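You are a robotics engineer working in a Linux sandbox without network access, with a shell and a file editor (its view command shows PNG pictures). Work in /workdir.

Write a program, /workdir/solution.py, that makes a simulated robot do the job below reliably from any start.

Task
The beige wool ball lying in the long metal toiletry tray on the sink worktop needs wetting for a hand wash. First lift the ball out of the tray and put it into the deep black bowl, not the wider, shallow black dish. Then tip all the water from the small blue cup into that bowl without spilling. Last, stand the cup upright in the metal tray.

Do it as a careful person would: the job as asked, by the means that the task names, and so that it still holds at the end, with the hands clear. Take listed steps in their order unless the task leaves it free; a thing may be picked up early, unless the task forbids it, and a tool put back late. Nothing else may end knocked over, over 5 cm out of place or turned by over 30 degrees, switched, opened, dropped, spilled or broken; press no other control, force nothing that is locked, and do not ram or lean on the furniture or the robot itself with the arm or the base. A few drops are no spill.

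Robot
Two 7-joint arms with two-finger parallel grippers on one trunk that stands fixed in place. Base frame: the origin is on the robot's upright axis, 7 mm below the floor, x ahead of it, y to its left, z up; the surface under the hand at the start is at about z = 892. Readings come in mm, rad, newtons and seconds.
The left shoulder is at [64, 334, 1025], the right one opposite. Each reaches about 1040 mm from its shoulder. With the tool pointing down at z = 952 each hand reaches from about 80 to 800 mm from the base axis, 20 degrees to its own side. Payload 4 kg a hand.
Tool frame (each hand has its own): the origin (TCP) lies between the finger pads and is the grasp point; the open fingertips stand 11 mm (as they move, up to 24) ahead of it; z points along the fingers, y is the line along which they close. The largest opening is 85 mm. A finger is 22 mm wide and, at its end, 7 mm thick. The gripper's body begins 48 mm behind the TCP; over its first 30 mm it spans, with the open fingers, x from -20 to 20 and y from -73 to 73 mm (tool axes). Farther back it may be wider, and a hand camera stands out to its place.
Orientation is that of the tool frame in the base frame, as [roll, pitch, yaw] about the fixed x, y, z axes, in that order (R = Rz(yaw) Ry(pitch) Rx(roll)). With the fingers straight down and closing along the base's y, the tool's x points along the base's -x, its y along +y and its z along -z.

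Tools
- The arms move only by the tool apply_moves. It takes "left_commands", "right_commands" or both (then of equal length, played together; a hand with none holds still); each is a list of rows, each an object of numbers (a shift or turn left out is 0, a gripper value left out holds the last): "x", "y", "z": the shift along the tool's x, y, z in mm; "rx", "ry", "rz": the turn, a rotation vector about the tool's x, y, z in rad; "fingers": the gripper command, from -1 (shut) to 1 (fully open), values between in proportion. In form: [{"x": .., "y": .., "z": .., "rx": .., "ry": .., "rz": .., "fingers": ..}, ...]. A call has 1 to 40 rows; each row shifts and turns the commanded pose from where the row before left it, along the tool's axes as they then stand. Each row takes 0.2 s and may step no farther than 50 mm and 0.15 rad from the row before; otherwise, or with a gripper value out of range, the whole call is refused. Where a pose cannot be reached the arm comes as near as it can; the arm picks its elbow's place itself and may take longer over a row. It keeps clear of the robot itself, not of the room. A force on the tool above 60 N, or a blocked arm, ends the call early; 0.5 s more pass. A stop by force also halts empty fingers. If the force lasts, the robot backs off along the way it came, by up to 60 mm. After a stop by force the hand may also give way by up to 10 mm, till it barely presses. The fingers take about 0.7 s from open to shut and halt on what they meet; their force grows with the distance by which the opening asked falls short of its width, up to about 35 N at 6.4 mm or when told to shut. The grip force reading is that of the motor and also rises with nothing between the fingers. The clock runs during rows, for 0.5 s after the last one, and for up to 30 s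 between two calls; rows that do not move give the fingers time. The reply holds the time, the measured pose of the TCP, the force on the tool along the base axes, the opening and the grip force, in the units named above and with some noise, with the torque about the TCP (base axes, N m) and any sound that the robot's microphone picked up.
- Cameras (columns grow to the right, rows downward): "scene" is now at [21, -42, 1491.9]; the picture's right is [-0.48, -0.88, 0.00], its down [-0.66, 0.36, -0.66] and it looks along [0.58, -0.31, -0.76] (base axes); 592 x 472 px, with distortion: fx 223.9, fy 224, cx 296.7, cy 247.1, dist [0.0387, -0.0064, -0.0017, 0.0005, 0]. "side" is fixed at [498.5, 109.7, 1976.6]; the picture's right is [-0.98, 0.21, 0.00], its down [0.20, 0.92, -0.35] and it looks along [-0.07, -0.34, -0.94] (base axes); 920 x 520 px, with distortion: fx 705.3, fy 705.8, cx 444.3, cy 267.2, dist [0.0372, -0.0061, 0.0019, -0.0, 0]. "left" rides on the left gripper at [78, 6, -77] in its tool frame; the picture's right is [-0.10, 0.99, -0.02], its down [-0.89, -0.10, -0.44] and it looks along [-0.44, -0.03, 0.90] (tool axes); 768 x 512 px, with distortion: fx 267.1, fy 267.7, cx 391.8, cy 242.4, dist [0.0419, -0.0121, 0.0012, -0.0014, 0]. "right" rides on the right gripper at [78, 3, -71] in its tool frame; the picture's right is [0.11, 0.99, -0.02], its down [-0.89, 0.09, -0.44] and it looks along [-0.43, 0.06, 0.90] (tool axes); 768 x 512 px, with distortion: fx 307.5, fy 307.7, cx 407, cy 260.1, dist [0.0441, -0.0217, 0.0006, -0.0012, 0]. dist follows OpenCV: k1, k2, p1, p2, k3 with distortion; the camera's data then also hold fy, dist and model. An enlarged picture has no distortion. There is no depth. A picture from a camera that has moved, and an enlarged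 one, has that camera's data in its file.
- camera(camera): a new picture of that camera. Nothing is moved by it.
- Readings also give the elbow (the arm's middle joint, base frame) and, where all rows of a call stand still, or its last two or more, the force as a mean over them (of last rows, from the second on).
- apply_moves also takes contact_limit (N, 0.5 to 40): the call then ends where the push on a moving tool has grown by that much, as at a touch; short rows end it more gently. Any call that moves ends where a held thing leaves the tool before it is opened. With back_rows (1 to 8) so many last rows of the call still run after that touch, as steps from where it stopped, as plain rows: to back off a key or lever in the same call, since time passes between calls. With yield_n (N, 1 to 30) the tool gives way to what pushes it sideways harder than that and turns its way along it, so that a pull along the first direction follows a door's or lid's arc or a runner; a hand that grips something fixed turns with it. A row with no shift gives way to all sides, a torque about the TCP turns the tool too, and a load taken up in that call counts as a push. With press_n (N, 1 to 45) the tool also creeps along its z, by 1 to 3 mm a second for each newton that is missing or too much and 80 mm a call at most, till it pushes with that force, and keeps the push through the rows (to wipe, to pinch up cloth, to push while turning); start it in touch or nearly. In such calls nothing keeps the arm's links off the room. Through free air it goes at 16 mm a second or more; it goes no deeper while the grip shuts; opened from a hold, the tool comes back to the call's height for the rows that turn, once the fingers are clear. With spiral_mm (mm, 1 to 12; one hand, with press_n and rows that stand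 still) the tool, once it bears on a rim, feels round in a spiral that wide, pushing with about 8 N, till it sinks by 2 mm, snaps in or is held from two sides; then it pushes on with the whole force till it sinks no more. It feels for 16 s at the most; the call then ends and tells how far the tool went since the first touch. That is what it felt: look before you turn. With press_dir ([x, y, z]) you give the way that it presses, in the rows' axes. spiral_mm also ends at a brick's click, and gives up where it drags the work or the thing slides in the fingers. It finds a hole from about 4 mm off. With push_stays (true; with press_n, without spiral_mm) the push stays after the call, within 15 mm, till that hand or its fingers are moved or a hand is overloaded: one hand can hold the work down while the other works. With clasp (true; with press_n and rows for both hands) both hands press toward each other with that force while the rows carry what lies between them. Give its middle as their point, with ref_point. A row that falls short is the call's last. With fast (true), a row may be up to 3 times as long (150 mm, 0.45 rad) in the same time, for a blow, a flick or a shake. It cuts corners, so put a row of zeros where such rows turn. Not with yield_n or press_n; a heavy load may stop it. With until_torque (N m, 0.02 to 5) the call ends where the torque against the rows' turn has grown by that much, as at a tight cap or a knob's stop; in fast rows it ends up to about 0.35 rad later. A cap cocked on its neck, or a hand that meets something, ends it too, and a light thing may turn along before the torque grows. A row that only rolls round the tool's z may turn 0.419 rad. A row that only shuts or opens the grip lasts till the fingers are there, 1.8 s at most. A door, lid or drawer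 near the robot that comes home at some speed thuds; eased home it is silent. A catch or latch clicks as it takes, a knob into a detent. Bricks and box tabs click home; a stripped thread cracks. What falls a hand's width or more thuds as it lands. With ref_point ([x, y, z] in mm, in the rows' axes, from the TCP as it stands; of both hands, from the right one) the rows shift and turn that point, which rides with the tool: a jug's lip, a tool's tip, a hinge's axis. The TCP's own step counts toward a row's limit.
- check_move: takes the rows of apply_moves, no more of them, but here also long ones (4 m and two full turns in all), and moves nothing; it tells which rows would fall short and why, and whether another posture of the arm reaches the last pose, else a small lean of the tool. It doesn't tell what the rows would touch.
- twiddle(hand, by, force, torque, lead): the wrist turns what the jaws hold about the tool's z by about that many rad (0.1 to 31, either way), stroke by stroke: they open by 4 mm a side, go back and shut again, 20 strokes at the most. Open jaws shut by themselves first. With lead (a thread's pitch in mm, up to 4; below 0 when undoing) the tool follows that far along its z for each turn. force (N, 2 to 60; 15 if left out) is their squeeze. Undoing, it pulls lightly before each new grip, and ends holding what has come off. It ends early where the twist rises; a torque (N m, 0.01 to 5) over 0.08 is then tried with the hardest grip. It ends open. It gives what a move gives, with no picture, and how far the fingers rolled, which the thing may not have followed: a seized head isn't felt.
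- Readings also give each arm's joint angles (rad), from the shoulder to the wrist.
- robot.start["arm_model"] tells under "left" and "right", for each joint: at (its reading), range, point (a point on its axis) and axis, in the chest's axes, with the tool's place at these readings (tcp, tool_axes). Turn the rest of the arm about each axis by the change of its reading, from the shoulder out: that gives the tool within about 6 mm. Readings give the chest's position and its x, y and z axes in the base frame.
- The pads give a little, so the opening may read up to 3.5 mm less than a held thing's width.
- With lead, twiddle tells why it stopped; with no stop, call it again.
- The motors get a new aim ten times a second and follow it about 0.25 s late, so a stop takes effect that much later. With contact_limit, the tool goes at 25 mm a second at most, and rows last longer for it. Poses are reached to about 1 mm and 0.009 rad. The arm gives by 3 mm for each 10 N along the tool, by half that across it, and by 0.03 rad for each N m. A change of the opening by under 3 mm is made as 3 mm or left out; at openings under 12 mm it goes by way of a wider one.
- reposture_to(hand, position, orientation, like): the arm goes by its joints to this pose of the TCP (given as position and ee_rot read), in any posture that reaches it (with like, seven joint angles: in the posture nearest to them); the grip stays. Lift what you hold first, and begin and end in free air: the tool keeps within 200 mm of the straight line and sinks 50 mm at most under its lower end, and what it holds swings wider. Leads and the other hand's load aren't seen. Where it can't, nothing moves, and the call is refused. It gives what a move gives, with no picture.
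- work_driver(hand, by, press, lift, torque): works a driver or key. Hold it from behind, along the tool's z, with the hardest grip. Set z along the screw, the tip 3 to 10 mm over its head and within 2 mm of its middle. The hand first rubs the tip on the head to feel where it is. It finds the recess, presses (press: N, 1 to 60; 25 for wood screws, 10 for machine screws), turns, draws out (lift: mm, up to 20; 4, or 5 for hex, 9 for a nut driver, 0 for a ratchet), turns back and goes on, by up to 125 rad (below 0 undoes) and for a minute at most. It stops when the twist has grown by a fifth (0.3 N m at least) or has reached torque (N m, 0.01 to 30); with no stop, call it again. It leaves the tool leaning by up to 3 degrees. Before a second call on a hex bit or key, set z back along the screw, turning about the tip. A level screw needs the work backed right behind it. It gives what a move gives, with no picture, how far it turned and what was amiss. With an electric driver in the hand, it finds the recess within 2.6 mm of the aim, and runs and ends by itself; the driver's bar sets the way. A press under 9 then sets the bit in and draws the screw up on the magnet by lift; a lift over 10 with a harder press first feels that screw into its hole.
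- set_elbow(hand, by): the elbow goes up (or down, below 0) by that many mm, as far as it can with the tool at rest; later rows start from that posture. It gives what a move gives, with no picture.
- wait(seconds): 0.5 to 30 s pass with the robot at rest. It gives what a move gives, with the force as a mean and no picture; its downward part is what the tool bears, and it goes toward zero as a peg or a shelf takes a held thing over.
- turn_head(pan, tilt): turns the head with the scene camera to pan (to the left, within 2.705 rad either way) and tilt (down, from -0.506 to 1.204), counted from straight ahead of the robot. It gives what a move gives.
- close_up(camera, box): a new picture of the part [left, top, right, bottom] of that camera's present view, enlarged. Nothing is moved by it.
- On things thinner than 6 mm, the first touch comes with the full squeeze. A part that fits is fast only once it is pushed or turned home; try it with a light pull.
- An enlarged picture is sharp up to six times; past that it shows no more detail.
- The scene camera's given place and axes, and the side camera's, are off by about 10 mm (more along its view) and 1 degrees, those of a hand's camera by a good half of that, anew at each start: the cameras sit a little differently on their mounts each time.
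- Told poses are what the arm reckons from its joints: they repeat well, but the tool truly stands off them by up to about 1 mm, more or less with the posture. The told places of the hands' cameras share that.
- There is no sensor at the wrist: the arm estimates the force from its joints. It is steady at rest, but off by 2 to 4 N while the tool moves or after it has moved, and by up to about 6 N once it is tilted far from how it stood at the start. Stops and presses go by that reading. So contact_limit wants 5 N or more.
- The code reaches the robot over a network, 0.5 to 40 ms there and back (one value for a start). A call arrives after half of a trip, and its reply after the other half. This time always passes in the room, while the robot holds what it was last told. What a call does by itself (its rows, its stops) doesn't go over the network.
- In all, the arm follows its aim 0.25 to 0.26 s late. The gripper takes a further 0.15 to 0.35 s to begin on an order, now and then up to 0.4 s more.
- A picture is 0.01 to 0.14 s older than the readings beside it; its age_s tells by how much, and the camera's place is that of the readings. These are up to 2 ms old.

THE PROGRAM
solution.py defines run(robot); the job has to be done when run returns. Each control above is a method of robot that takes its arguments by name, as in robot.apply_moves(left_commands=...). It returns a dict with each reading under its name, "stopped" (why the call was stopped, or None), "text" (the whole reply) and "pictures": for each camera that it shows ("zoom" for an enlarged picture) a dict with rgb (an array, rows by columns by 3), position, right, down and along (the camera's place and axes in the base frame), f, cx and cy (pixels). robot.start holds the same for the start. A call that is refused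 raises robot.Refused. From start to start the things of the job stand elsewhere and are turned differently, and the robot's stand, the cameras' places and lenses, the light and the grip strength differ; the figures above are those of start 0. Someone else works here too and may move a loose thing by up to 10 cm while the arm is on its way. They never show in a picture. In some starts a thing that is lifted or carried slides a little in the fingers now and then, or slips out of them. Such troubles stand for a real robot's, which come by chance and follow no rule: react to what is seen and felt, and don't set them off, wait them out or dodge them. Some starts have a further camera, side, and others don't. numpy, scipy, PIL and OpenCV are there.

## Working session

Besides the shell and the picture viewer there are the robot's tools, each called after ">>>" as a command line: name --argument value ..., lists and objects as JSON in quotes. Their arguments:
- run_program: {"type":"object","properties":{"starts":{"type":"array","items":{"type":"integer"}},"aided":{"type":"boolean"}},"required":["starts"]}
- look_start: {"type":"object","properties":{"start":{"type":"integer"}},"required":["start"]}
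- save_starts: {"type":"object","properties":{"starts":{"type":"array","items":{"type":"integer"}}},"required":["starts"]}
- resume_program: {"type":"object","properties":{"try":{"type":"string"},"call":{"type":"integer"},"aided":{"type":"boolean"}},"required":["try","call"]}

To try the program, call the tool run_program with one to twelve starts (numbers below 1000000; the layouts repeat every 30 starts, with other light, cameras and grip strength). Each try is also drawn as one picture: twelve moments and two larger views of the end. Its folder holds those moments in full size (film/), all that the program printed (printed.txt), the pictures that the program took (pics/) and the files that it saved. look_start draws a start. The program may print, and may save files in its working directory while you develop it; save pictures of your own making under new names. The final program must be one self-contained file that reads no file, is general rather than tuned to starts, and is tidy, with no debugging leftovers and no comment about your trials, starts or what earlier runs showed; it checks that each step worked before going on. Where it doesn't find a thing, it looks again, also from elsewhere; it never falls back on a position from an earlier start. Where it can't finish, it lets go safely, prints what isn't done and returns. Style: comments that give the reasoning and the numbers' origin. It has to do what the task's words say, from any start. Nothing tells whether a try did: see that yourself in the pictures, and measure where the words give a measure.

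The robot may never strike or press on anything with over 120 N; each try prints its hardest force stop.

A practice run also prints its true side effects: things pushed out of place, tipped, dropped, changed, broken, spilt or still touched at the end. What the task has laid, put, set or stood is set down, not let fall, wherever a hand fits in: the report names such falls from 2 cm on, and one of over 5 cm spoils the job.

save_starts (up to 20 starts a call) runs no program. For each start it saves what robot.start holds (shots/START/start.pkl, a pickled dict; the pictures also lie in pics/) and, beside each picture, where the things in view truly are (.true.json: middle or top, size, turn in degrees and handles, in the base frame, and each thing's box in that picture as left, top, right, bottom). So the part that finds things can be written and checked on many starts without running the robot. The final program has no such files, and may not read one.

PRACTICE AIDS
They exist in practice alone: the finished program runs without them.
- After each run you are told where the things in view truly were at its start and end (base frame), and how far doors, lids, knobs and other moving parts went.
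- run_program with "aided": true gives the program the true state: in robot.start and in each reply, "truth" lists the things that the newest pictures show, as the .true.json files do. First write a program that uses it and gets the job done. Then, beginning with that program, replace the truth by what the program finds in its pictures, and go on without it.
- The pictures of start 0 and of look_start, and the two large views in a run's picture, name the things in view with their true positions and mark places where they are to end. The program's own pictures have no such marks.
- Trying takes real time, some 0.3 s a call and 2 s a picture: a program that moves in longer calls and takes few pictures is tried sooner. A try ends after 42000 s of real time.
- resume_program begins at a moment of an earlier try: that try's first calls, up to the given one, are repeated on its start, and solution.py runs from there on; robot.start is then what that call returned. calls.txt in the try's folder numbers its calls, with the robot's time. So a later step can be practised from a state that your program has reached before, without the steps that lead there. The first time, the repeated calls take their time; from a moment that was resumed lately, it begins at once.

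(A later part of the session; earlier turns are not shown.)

View /workdir/dev/z.png

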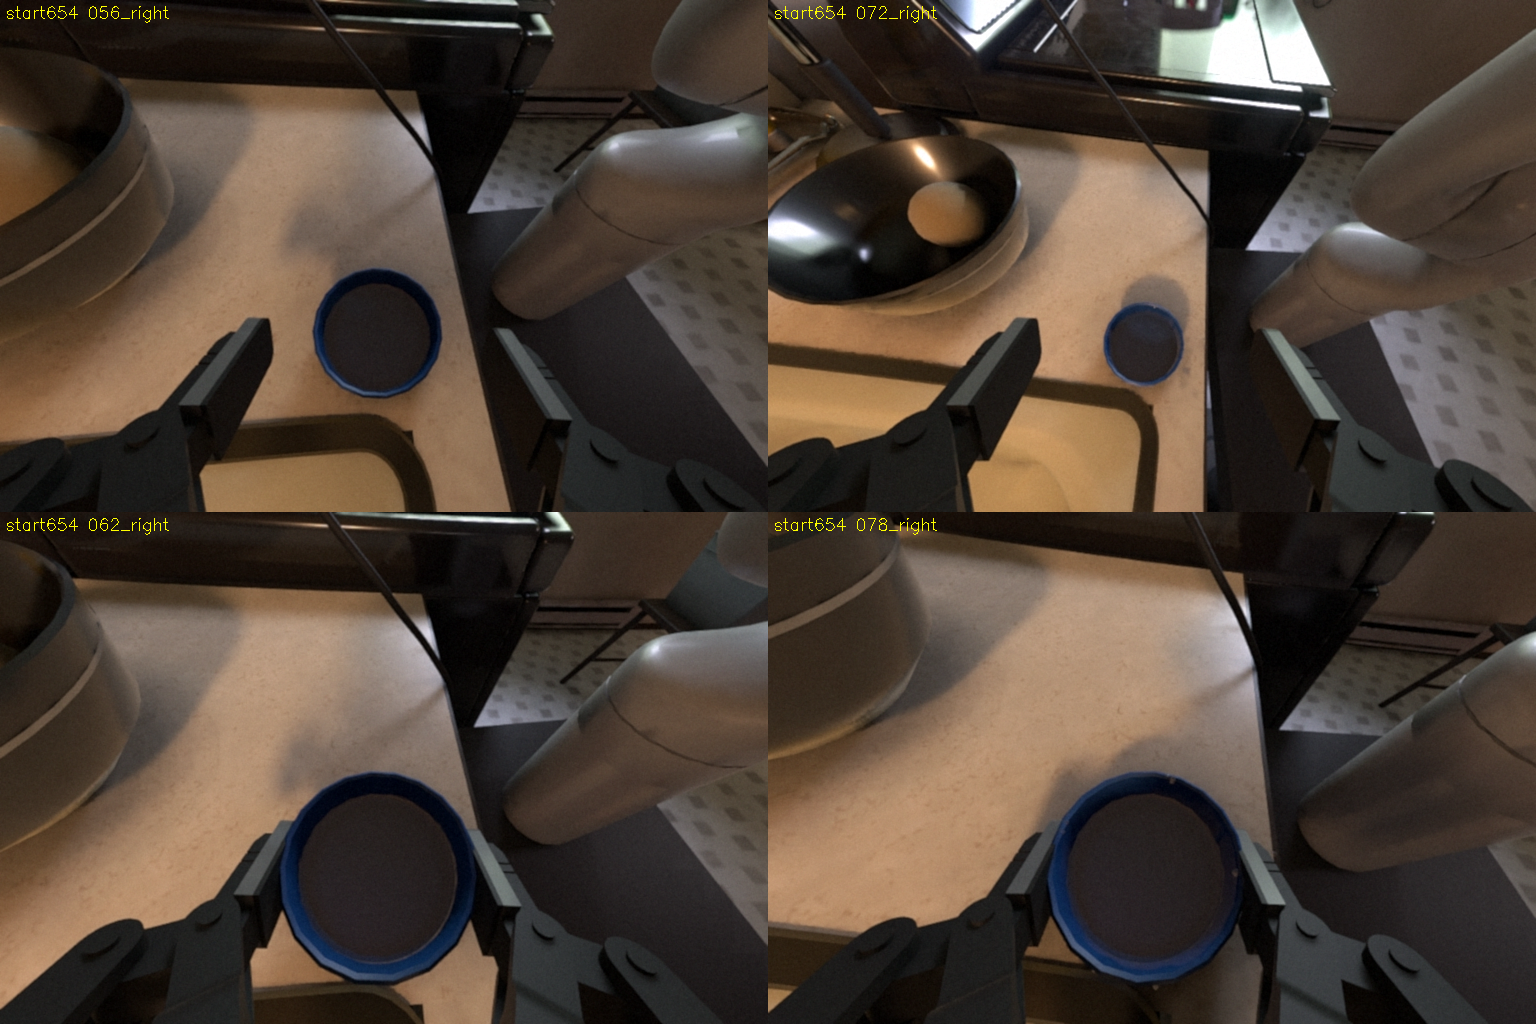

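View /workdir/dev/z2.png

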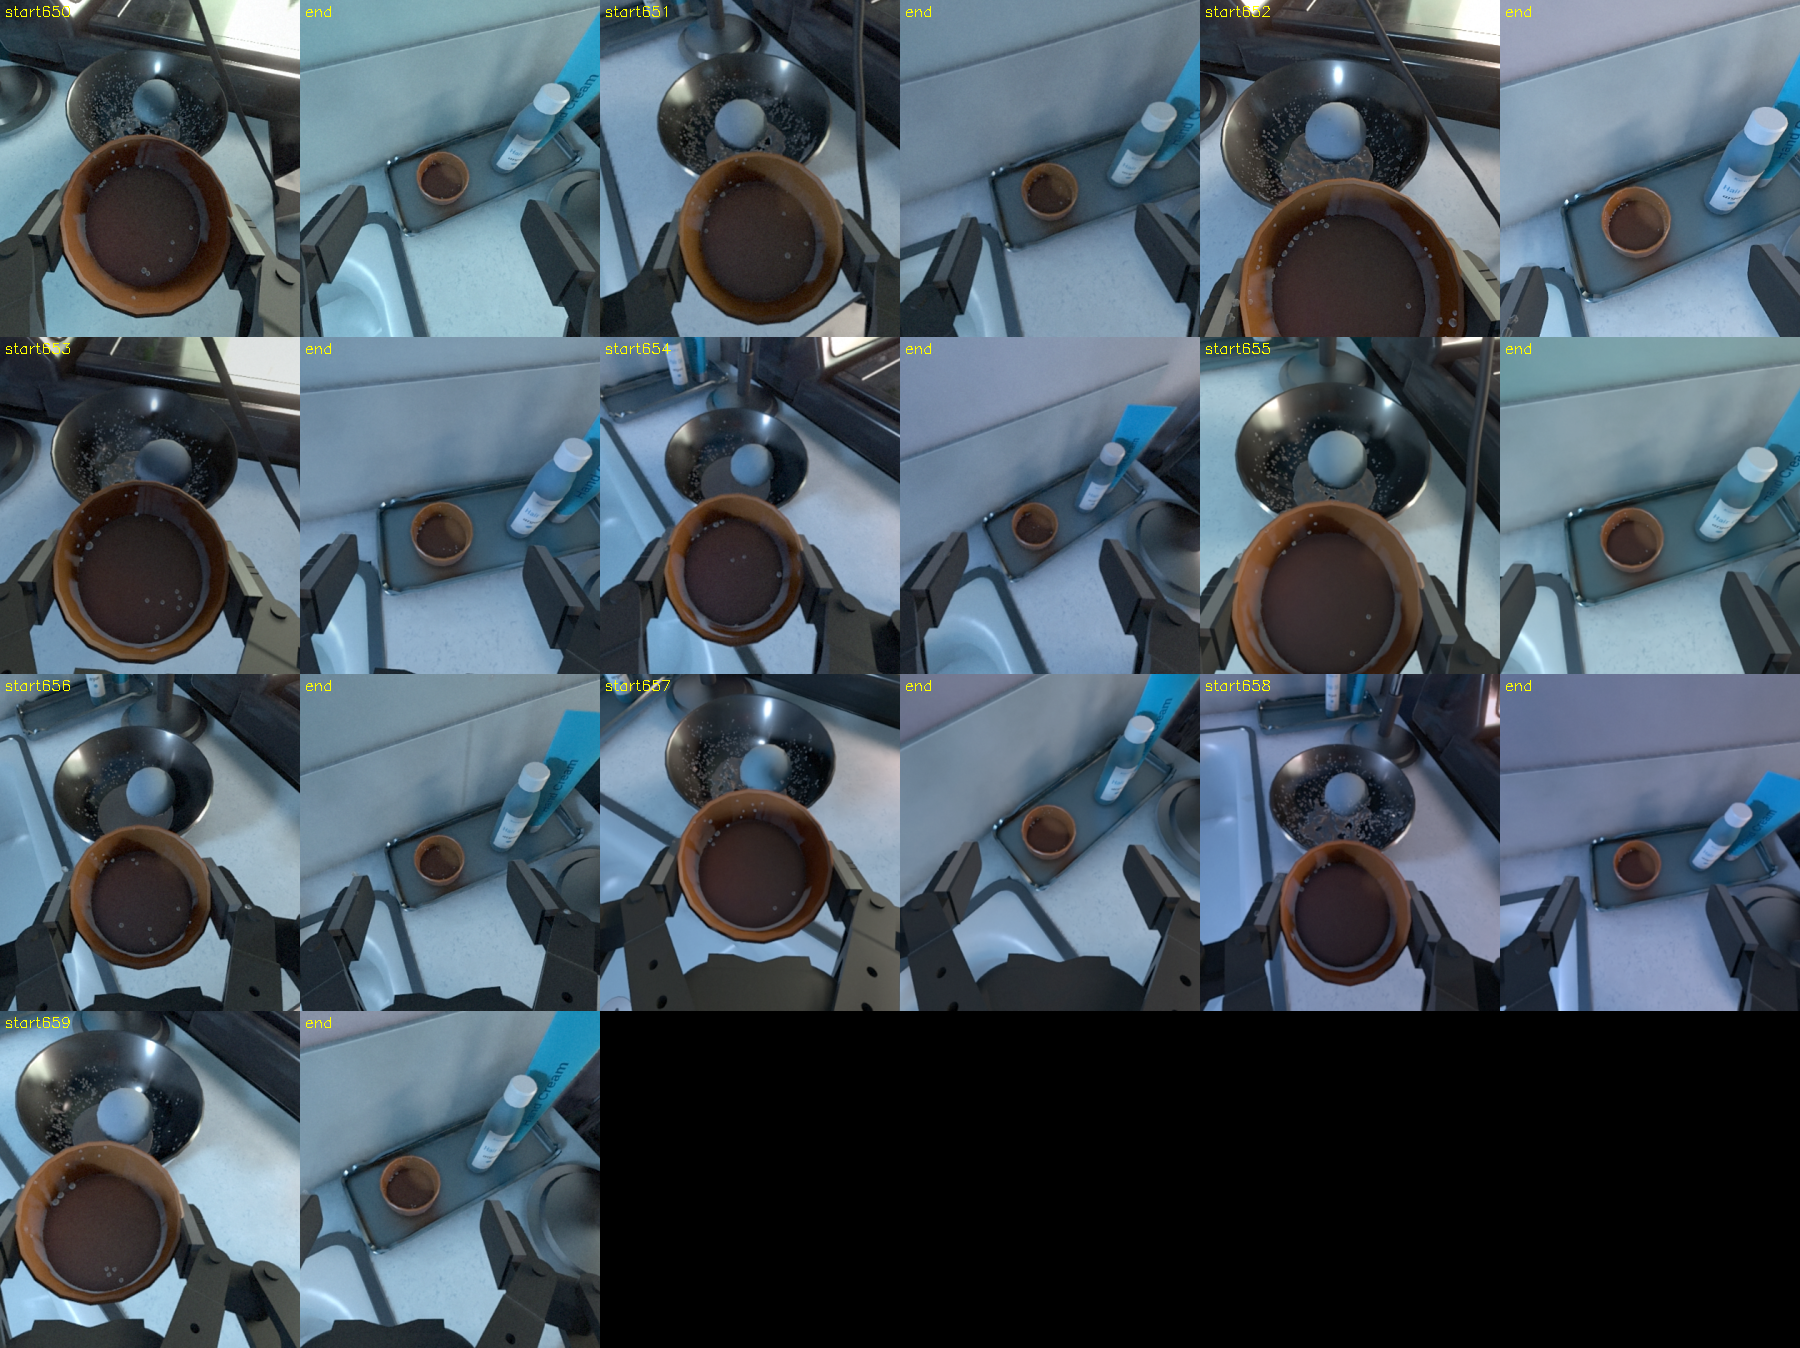

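>>> run_program --starts '[660,661,662,663,664,665,666,667,668,669]' --aided false

```text
start 660: the program ran to its end; ended at 114 s after 68 calls; force stops 0; side effects: none; picture: runs/070_start660/film.png
truly, at the start (base frame, mm): wool dryer ball middle [801.0, -220.0, 928.0], turned -75.0 degrees; black bowl middle [416.0, -239.0, 933.0], turned 94.0 degrees; detergent cup middle [262.0, -272.0, 907.0], turned 138.0 degrees; silver tray middle [796.0, -310.0, 900.0], turned 178.0 degrees; hair dryer cord middle [325.0, -371.0, 916.0]; hair dryer stand middle [649.0, -382.0, 1166.0], turned 177.0 degrees
truly, at the end (base frame, mm): wool dryer ball middle [408.0, -266.0, 929.0], turned -152.0 degrees; black bowl middle [416.0, -239.0, 933.0], turned 94.0 degrees; detergent cup middle [799.0, -241.0, 910.0], turned -177.0 degrees; silver tray middle [796.0, -310.0, 900.0], turned 178.0 degrees; hair oil bottle middle [787.0, -338.0, 970.0], turned -112.0 degrees; hair dryer stand middle [649.0, -382.0, 1166.0], turned 177.0 degrees; hand cream tube middle [798.0, -397.0, 986.0], turned -127.0 degrees; cold tap middle [837.0, 68.0, 932.0], turned to 0.0 degrees (shut 0.0, open 120.0); faucet spout middle [782.0, 125.0, 990.0], turned to 0.0 degrees (shut -40.0, open 40.0); hair dryer middle [662.0, -373.0, 1460.0], turned 160.0 degrees; hot tap middle [842.0, 187.0, 932.0], turned to 0.0 degrees (shut 0.0, open 120.0); hair drawer middle [422.0, -310.0, 765.0], slid to 0.0 (shut 0.0, open 360.0)
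truly, parts that move: faucet spout turns from -40 (shut) to 40 (open) degrees: 0 at the start, 0 to 0 on the way, 0 at the end; cold tap turns from 0 (shut) to 120 (open) degrees: 0 at the start, 0 to 0 on the way, 0 at the end; hot tap turns from 0 (shut) to 120 (open) degrees: 0 at the start, 0 to 0 on the way, 0 at the end; hair drawer slides from 0 (shut) to 360 (open) mm: 0 at the start, 0 to 0 on the way, 0 at the end
All steps are done.

start 661: the program ran to its end; ended at 116 s after 68 calls; force stops 0; side effects: none; picture: runs/070_start661/film.png
truly, at the start (base frame, mm): wool dryer ball middle [813.0, -235.0, 907.0], turned 124.0 degrees; black bowl middle [443.0, -380.0, 912.0], turned -114.0 degrees; detergent cup middle [291.0, -191.0, 886.0], turned -20.0 degrees; silver tray middle [804.0, -325.0, 879.0], turned 178.0 degrees; hair dryer cord middle [338.0, -379.0, 895.0]; faucet spout middle [797.0, 109.0, 969.0], turned to 0.0 degrees (shut -40.0, open 40.0)
truly, at the end (base frame, mm): wool dryer ball middle [436.0, -388.0, 909.0], turned 57.0 degrees; black bowl middle [443.0, -380.0, 912.0], turned -114.0 degrees; detergent cup middle [805.0, -257.0, 890.0], turned 30.0 degrees; silver tray middle [804.0, -325.0, 879.0], turned 178.0 degrees; hair oil bottle middle [795.0, -353.0, 940.0], turned -112.0 degrees; hair dryer stand middle [660.0, -394.0, 1144.0], turned 177.0 degrees; hand cream tube middle [807.0, -411.0, 963.0], turned -127.0 degrees; cold tap middle [851.0, 52.0, 911.0], turned to 0.0 degrees (shut 0.0, open 120.0); faucet spout middle [797.0, 109.0, 969.0], turned to 0.0 degrees (shut -40.0, open 40.0); hair dryer middle [672.0, -385.0, 1435.0], turned 159.0 degrees; hot tap middle [858.0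, 170.0, 911.0], turned to 0.0 degrees (shut 0.0, open 120.0)
truly, parts that move: faucet spout turns from -40 (shut) to 40 (open) degrees: 0 at the start, 0 to 0 on the way, 0 at the end; cold tap turns from 0 (shut) to 120 (open) degrees: 0 at the start, 0 to 0 on the way, 0 at the end; hot tap turns from 0 (shut) to 120 (open) degrees: 0 at the start, 0 to 0 on the way, 0 at the end; hair drawer slides from 0 (shut) to 357 (open) mm: 0 at the start, 0 to 0 on the way, 0 at the end; washing machine power button slides from 0 (shut) to 4 (open) mm: -0 at the start, -0 to -0 on the way, -0 at the end
All steps are done.

start 662: the program ran to its end; ended at 118 s after 68 calls; force stops 0; side effects: none; picture: runs/070_start662/film.png
truly, at the start (base frame, mm): wool dryer ball middle [905.0, -157.0, 990.0], turned -88.0 degrees; black bowl middle [594.0, -202.0, 995.0], turned -179.0 degrees; detergent cup middle [417.0, -111.0, 967.0], turned 97.0 degrees; silver tray middle [916.0, -234.0, 960.0], turned -179.0 degrees; hair dryer cord middle [418.0, -327.0, 977.0]; hair drawer middle [518.0, -256.0, 816.0], slid to 0.0 (shut 0.0, open 384.0); hair dryer stand middle [764.0, -320.0, 1244.0], turned -179.0 degrees
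truly, at the end (base frame, mm): wool dryer ball middle [601.0, -236.0, 991.0], turned -132.0 degrees; black bowl middle [594.0, -205.0, 995.0], turned 180.0 degrees; detergent cup middle [914.0, -162.0, 971.0], turned 127.0 degrees; silver tray middle [916.0, -234.0, 960.0], turned -179.0 degrees; hair oil bottle middle [909.0, -265.0, 1025.0], turned -109.0 degrees; hair dryer stand middle [764.0, -320.0, 1244.0], turned -179.0 degrees; hand cream tube middle [924.0, -326.0, 1044.0], turned -124.0 degrees; cold tap middle [938.0, 171.0, 994.0], turned to 0.0 degrees (shut 0.0, open 120.0); faucet spout middle [876.0, 229.0, 1056.0], turned to 0.0 degrees (shut -40.0, open 40.0); hair dryer middle [777.0, -309.0, 1557.0], turned 163.0 degrees
truly, parts that move: hair drawer slides from 0 (shut) to 384 (open) mm: 0 at the start, 0 to 0 on the way, 0 at the end; faucet spout turns from -40 (shut) to 40 (open) degrees: 0 at the start, 0 to 0 on the way, 0 at the end; cold tap turns from 0 (shut) to 120 (open) degrees: 0 at the start, 0 to 0 on the way, 0 at the end
All steps are done.

start 663: the program ran to its end; ended at 118 s after 68 calls; force stops 0; side effects: none; picture: runs/070_start663/film.png
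truly, at the start (base frame, mm): wool dryer ball middle [899.0, -170.0, 988.0], turned 29.0 degrees; black bowl middle [539.0, -401.0, 993.0], turned 171.0 degrees; detergent cup middle [553.0, -196.0, 965.0], turned -2.0 degrees; silver tray middle [901.0, -246.0, 958.0], turned -175.0 degrees; hair dryer cord middle [412.0, -377.0, 975.0]; hair drawer middle [506.0, -298.0, 814.0], slid to 0.0 (shut 0.0, open 384.0); hair dryer stand middle [757.0, -343.0, 1242.0], turned -175.0 degrees
truly, at the end (base frame, mm): wool dryer ball middle [507.0, -408.0, 990.0], turned -28.0 degrees; black bowl middle [539.0, -401.0, 993.0], turned 171.0 degrees; detergent cup middle [895.0, -173.0, 969.0], turned 34.0 degrees; silver tray middle [902.0, -246.0, 958.0], turned -175.0 degrees; hair oil bottle middle [896.0, -277.0, 1027.0], turned -105.0 degrees; hair dryer stand middle [757.0, -343.0, 1242.0], turned -175.0 degrees; hand cream tube middle [916.0, -337.0, 1055.0], turned -120.0 degrees; cold tap middle [892.0, 160.0, 992.0], turned to 0.0 degrees (shut 0.0, open 120.0); faucet spout middle [826.0, 212.0, 1054.0], turned to 0.0 degrees (shut -40.0, open 40.0)
truly, parts that move: hair drawer slides from 0 (shut) to 384 (open) mm: 0 at the start, 0 to 0 on the way, 0 at the end; faucet spout turns from -40 (shut) to 40 (open) degrees: 0 at the start, 0 to 0 on the way, 0 at the end; cold tap turns from 0 (shut) to 120 (open) degrees: 0 at the start, 0 to 0 on the way, 0 at the end; hot tap turns from 0 (shut) to 120 (open) degrees: 0 at the start, 0 to 0 on the way, 0 at the end; washing machine power button slides from 0 (shut) to 4 (open) mm: -0 at the start, -0 to -0 on the way, -0 at the end
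All steps are done.

start 664: the program ran to its end; ended at 121 s after 68 calls; force stops 0; side effects: none; picture: runs/070_start664/film.png
truly, at the start (base frame, mm): wool dryer ball middle [775.0, -270.0, 920.0], turned 62.0 degrees; black bowl middle [452.0, -274.0, 925.0], turned 82.0 degrees; detergent cup middle [298.0, -203.0, 899.0], turned 6.0 degrees; silver tray middle [779.0, -338.0, 892.0], turned 177.0 degrees; hair dryer cord middle [312.0, -396.0, 908.0]; hair dryer switch middle [608.0, -409.0, 1450.0], slid to 0.0 (shut 0.0, open 23.0); hair dryer stand middle [632.0, -410.0, 1156.0], turned 177.0 degrees; hair dryer middle [645.0, -401.0, 1446.0], turned 159.0 degrees
truly, at the end (base frame, mm): wool dryer ball middle [476.0, -287.0, 922.0], turned 98.0 degrees; black bowl middle [452.0, -274.0, 925.0], turned 82.0 degrees; detergent cup middle [780.0, -268.0, 903.0], turned 32.0 degrees; silver tray middle [779.0, -338.0, 892.0], turned 177.0 degrees; hair oil bottle middle [770.0, -366.0, 958.0], turned -113.0 degrees; hair dryer stand middle [632.0, -410.0, 1156.0], turned 177.0 degrees; hand cream tube middle [780.0, -424.0, 972.0], turned -128.0 degrees; cold tap middle [823.0, 34.0, 924.0], turned to 0.0 degrees (shut 0.0, open 120.0); faucet spout middle [769.0, 90.0, 981.0], turned to 0.0 degrees (shut -40.0, open 40.0); hot tap middle [829.0, 151.0, 924.0], turned to 0.0 degrees (shut 0.0, open 120.0); hair dryer middle [645.0, -401.0, 1446.0], turned 159.0 degrees; hair dryer switch middle [608.0, -409.0, 1450.0], slid to 0.0 (shut 0.0, open 23.0)
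truly, parts that move: hair dryer switch slides from 0 (shut) to 23 (open) mm: 0 at the start, 0 to 0 on the way, 0 at the end; faucet spout turns from -40 (shut) to 40 (open) degrees: 0 at the start, 0 to 0 on the way, 0 at the end; cold tap turns from 0 (shut) to 120 (open) degrees: 0 at the start, 0 to 0 on the way, 0 at the end; hot tap turns from 0 (shut) to 120 (open) degrees: 0 at the start, 0 to 0 on the way, 0 at the end; hair drawer slides from 0 (shut) to 356 (open) mm: 0 at the start, 0 to 0 on the way, 0 at the end
All steps are done.

start 665: the program ran to its end; ended at 117 s after 68 calls; force stops 0; side effects: none; picture: runs/070_start665/film.png
truly, at the start (base frame, mm): wool dryer ball middle [804.0, -212.0, 940.0], turned 136.0 degrees; black bowl middle [509.0, -253.0, 945.0], turned 180.0 degrees; detergent cup middle [343.0, -229.0, 918.0], turned 140.0 degrees; silver tray middle [815.0, -288.0, 911.0], turned 180.0 degrees; hair dryer cord middle [341.0, -370.0, 927.0]; hair dryer stand middle [670.0, -367.0, 1181.0], turned 180.0 degrees
truly, at the end (base frame, mm): wool dryer ball middle [506.0, -285.0, 941.0], turned 77.0 degrees; black bowl middle [509.0, -253.0, 945.0], turned 180.0 degrees; detergent cup middle [815.0, -218.0, 922.0], turned -171.0 degrees; silver tray middle [815.0, -288.0, 911.0], turned 180.0 degrees; hair oil bottle middle [807.0, -317.0, 983.0], turned -110.0 degrees; hair dryer stand middle [670.0, -367.0, 1181.0], turned 180.0 degrees; hand cream tube middle [821.0, -375.0, 991.0], turned -125.0 degrees; cold tap middle [841.0, 97.0, 944.0], turned to 0.0 degrees (shut 0.0, open 120.0); faucet spout middle [782.0, 152.0, 1003.0], turned to 0.0 degrees (shut -40.0, open 40.0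); hair dryer middle [682.0, -357.0, 1479.0], turned 162.0 degrees; hot tap middle [841.0, 218.0, 944.0], turned to 0.0 degrees (shut 0.0, open 120.0)
truly, parts that move: faucet spout turns from -40 (shut) to 40 (open) degrees: 0 at the start, 0 to 0 on the way, 0 at the end; cold tap turns from 0 (shut) to 120 (open) degrees: 0 at the start, 0 to 0 on the way, 0 at the end; hot tap turns from 0 (shut) to 120 (open) degrees: 0 at the start, 0 to 0 on the way, 0 at the end; hair drawer slides from 0 (shut) to 365 (open) mm: 0 at the start, 0 to 0 on the way, 0 at the end
All steps are done.

start 666: the program ran to its end; ended at 118 s after 68 calls; force stops 0; side effects: none; picture: runs/070_start666/film.png
truly, at the start (base frame, mm): wool dryer ball middle [937.0, -70.0, 1014.0], turned 0.0 degrees; black bowl middle [575.0, -333.0, 1019.0], turned 15.0 degrees; detergent cup middle [398.0, -146.0, 990.0], turned -118.0 degrees; silver tray middle [946.0, -166.0, 984.0], turned -171.0 degrees; hair dryer cord middle [452.0, -302.0, 1000.0]; hair drawer middle [546.0, -220.0, 836.0], slid to 0.0 (shut 0.0, open 393.0); hair dryer stand middle [804.0, -262.0, 1274.0], turned -174.0 degrees
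truly, at the end (base frame, mm): wool dryer ball middle [584.0, -362.0, 1016.0], turned -49.0 degrees; black bowl middle [575.0, -333.0, 1019.0], turned 15.0 degrees; detergent cup middle [934.0, -94.0, 995.0], turned -78.0 degrees; silver tray middle [946.0, -166.0, 984.0], turned -171.0 degrees; hair oil bottle middle [943.0, -199.0, 1051.0], turned -101.0 degrees; hair dryer stand middle [804.0, -262.0, 1274.0], turned -174.0 degrees; hand cream tube middle [967.0, -259.0, 1073.0], turned -116.0 degrees; cold tap middle [933.0, 255.0, 1018.0], turned to 0.0 degrees (shut 0.0, open 120.0); faucet spout middle [865.0, 307.0, 1082.0], turned to 0.0 degrees (shut -40.0, open 40.0)
truly, parts that move: hair drawer slides from 0 (shut) to 393 (open) mm: 0 at the start, 0 to 0 on the way, 0 at the end; cold tap turns from 0 (shut) to 120 (open) degrees: 0 at the start, 0 to 0 on the way, 0 at the end; faucet spout turns from -40 (shut) to 40 (open) degrees: 0 at the start, 0 to 0 on the way, 0 at the end
All steps are done.

start 667: the program ran to its end; ended at 120 s after 68 calls; force stops 0; side effects: none; picture: runs/070_start667/film.png
truly, at the start (base frame, mm): wool dryer ball middle [818.0, -127.0, 895.0], turned 109.0 degrees; black bowl middle [533.0, -210.0, 899.0], turned -174.0 degrees; detergent cup middle [321.0, -216.0, 873.0], turned 18.0 degrees; silver tray middle [832.0, -219.0, 867.0], turned -174.0 degrees; hair dryer cord middle [382.0, -338.0, 882.0]; hair dryer switch middle [673.0, -307.0, 1418.0], slid to 0.0 (shut 0.0, open 23.0); hair dryer middle [709.0, -294.0, 1414.0], turned 168.0 degrees; face cloth middle [749.0, 506.0, 1018.0], its own corners [[757.0, 564.0, 956.0], [705.0, 508.0, 953.0], [740.0, 443.0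, 968.0], [787.0, 510.0, 952.0]], 30% lying open; hair dryer stand middle [698.0, -305.0, 1127.0], turned -174.0 degrees
truly, at the end (base frame, mm): wool dryer ball middle [529.0, -241.0, 896.0], turned 38.0 degrees; black bowl middle [533.0, -210.0, 899.0], turned -174.0 degrees; detergent cup middle [825.0, -153.0, 877.0], turned 83.0 degrees; silver tray middle [832.0, -219.0, 867.0], turned -174.0 degrees; hair oil bottle middle [828.0, -248.0, 930.0], turned -104.0 degrees; hair dryer stand middle [698.0, -305.0, 1127.0], turned -174.0 degrees; hand cream tube middle [847.0, -302.0, 951.0], turned -119.0 degrees; cold tap middle [818.0, 157.0, 898.0], turned to 0.0 degrees (shut 0.0, open 120.0); faucet spout middle [757.0, 204.0, 955.0], turned to 0.0 degrees (shut -40.0, open 40.0); hair dryer middle [709.0, -294.0, 1414.0], turned 168.0 degrees; hair dryer switch middle [673.0, -307.0, 1418.0], slid to 0.0 (shut 0.0, open 23.0); hot tap middle [807.0, 273.0, 898.0], turned to 0.0 degrees (shut 0.0, open 120.0); hair drawer middle [468.0, -266.0, 735.0], slid to 0.0 (shut 0.0, open 352.0)
truly, parts that move: hair dryer switch slides from 0 (shut) to 23 (open) mm: 0 at the start, 0 to 0 on the way, 0 at the end; faucet spout turns from -40 (shut) to 40 (open) degrees: 0 at the start, 0 to 0 on the way, 0 at the end; cold tap turns from 0 (shut) to 120 (open) degrees: 0 at the start, 0 to 0 on the way, 0 at the end; hot tap turns from 0 (shut) to 120 (open) degrees: 0 at the start, 0 to 0 on the way, 0 at the end; hair drawer slides from 0 (shut) to 352 (open) mm: 0 at the start, 0 to 0 on the way, 0 at the end; washing machine power button slides from 0 (shut) to 4 (open) mm: -0 at the start, -0 to -0 on the way, -0 at the end
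All steps are done.

start 668: the program ran to its end; ended at 116 s after 68 calls; force stops 0; side effects: none; picture: runs/070_start668/film.png
truly, at the start (base frame, mm): wool dryer ball middle [873.0, -67.0, 1013.0], turned 66.0 degrees; black bowl middle [563.0, -138.0, 1018.0], turned -174.0 degrees; detergent cup middle [347.0, -124.0, 989.0], turned 165.0 degrees; silver tray middle [896.0, -143.0, 982.0], turned -173.0 degrees; hair dryer cord middle [397.0, -284.0, 999.0]; hair drawer middle [491.0, -201.0, 835.0], slid to 0.0 (shut 0.0, open 393.0); hair dryer stand middle [749.0, -241.0, 1273.0], turned -174.0 degrees; faucet spout middle [806.0, 329.0, 1080.0], turned to 0.0 degrees (shut -40.0, open 40.0)
truly, at the end (base frame, mm): wool dryer ball middle [568.0, -142.0, 1014.0], turned 15.0 degrees; black bowl middle [563.0, -138.0, 1018.0], turned -174.0 degrees; detergent cup middle [888.0, -68.0, 993.0], turned -169.0 degrees; silver tray middle [896.0, -143.0, 982.0], turned -173.0 degrees; hair oil bottle middle [891.0, -175.0, 1054.0], turned -103.0 degrees; hair dryer stand middle [749.0, -241.0, 1273.0], turned -174.0 degrees; hand cream tube middle [914.0, -236.0, 1079.0], turned -118.0 degrees; cold tap middle [875.0, 277.0, 1017.0], turned to 0.0 degrees (shut 0.0, open 120.0); faucet spout middle [806.0, 329.0, 1080.0], turned to 0.0 degrees (shut -40.0, open 40.0)
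truly, parts that move: hair drawer slides from 0 (shut) to 393 (open) mm: 0 at the start, 0 to 0 on the way, 0 at the end; faucet spout turns from -40 (shut) to 40 (open) degrees: 0 at the start, 0 to 0 on the way, 0 at the end; hair dryer switch slides from 0 (shut) to 25 (open) mm: 0 at the start, 0 to 0 on the way, 0 at the end; cold tap turns from 0 (shut) to 120 (open) degrees: 0 at the start, 0 to 0 on the way, 0 at the end
All steps are done.

start 669: the program ran to its end; ended at 116 s after 68 calls; force stops 0; side effects: none; picture: runs/070_start669/film.png
truly, at the start (base frame, mm): wool dryer ball middle [885.0, -240.0, 1033.0], turned -24.0 degrees; black bowl middle [555.0, -244.0, 1038.0], turned 173.0 degrees; detergent cup middle [378.0, -170.0, 1009.0], turned 104.0 degrees; silver tray middle [887.0, -321.0, 1002.0], turned 173.0 degrees; hair dryer cord middle [353.0, -370.0, 1022.0]; hair drawer middle [469.0, -290.0, 850.0], slid to 0.0 (shut 0.0, open 404.0); hair dryer stand middle [717.0, -390.0, 1300.0], turned 173.0 degrees
truly, at the end (base frame, mm): wool dryer ball middle [562.0, -271.0, 1034.0], turned -64.0 degrees; black bowl middle [555.0, -244.0, 1038.0], turned 173.0 degrees; detergent cup middle [897.0, -244.0, 1013.0], turned 119.0 degrees; silver tray middle [887.0, -321.0, 1002.0], turned 173.0 degrees; hair oil bottle middle [875.0, -352.0, 1074.0], turned -117.0 degrees; hair dryer stand middle [717.0, -390.0, 1300.0], turned 173.0 degrees; hand cream tube middle [882.0, -418.0, 1096.0], turned -132.0 degrees; cold tap middle [965.0, 99.0, 1037.0], turned to 0.0 degrees (shut 0.0, open 120.0); faucet spout middle [908.0, 167.0, 1103.0], turned to 0.0 degrees (shut -40.0, open 40.0)
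truly, parts that move: hair drawer slides from 0 (shut) to 404 (open) mm: 0 at the start, 0 to 0 on the way, 0 at the end; faucet spout turns from -40 (shut) to 40 (open) degrees: 0 at the start, 0 to 0 on the way, 0 at the end; cold tap turns from 0 (shut) to 120 (open) degrees: 0 at the start, 0 to 0 on the way, 0 at the end
All steps are done.
```

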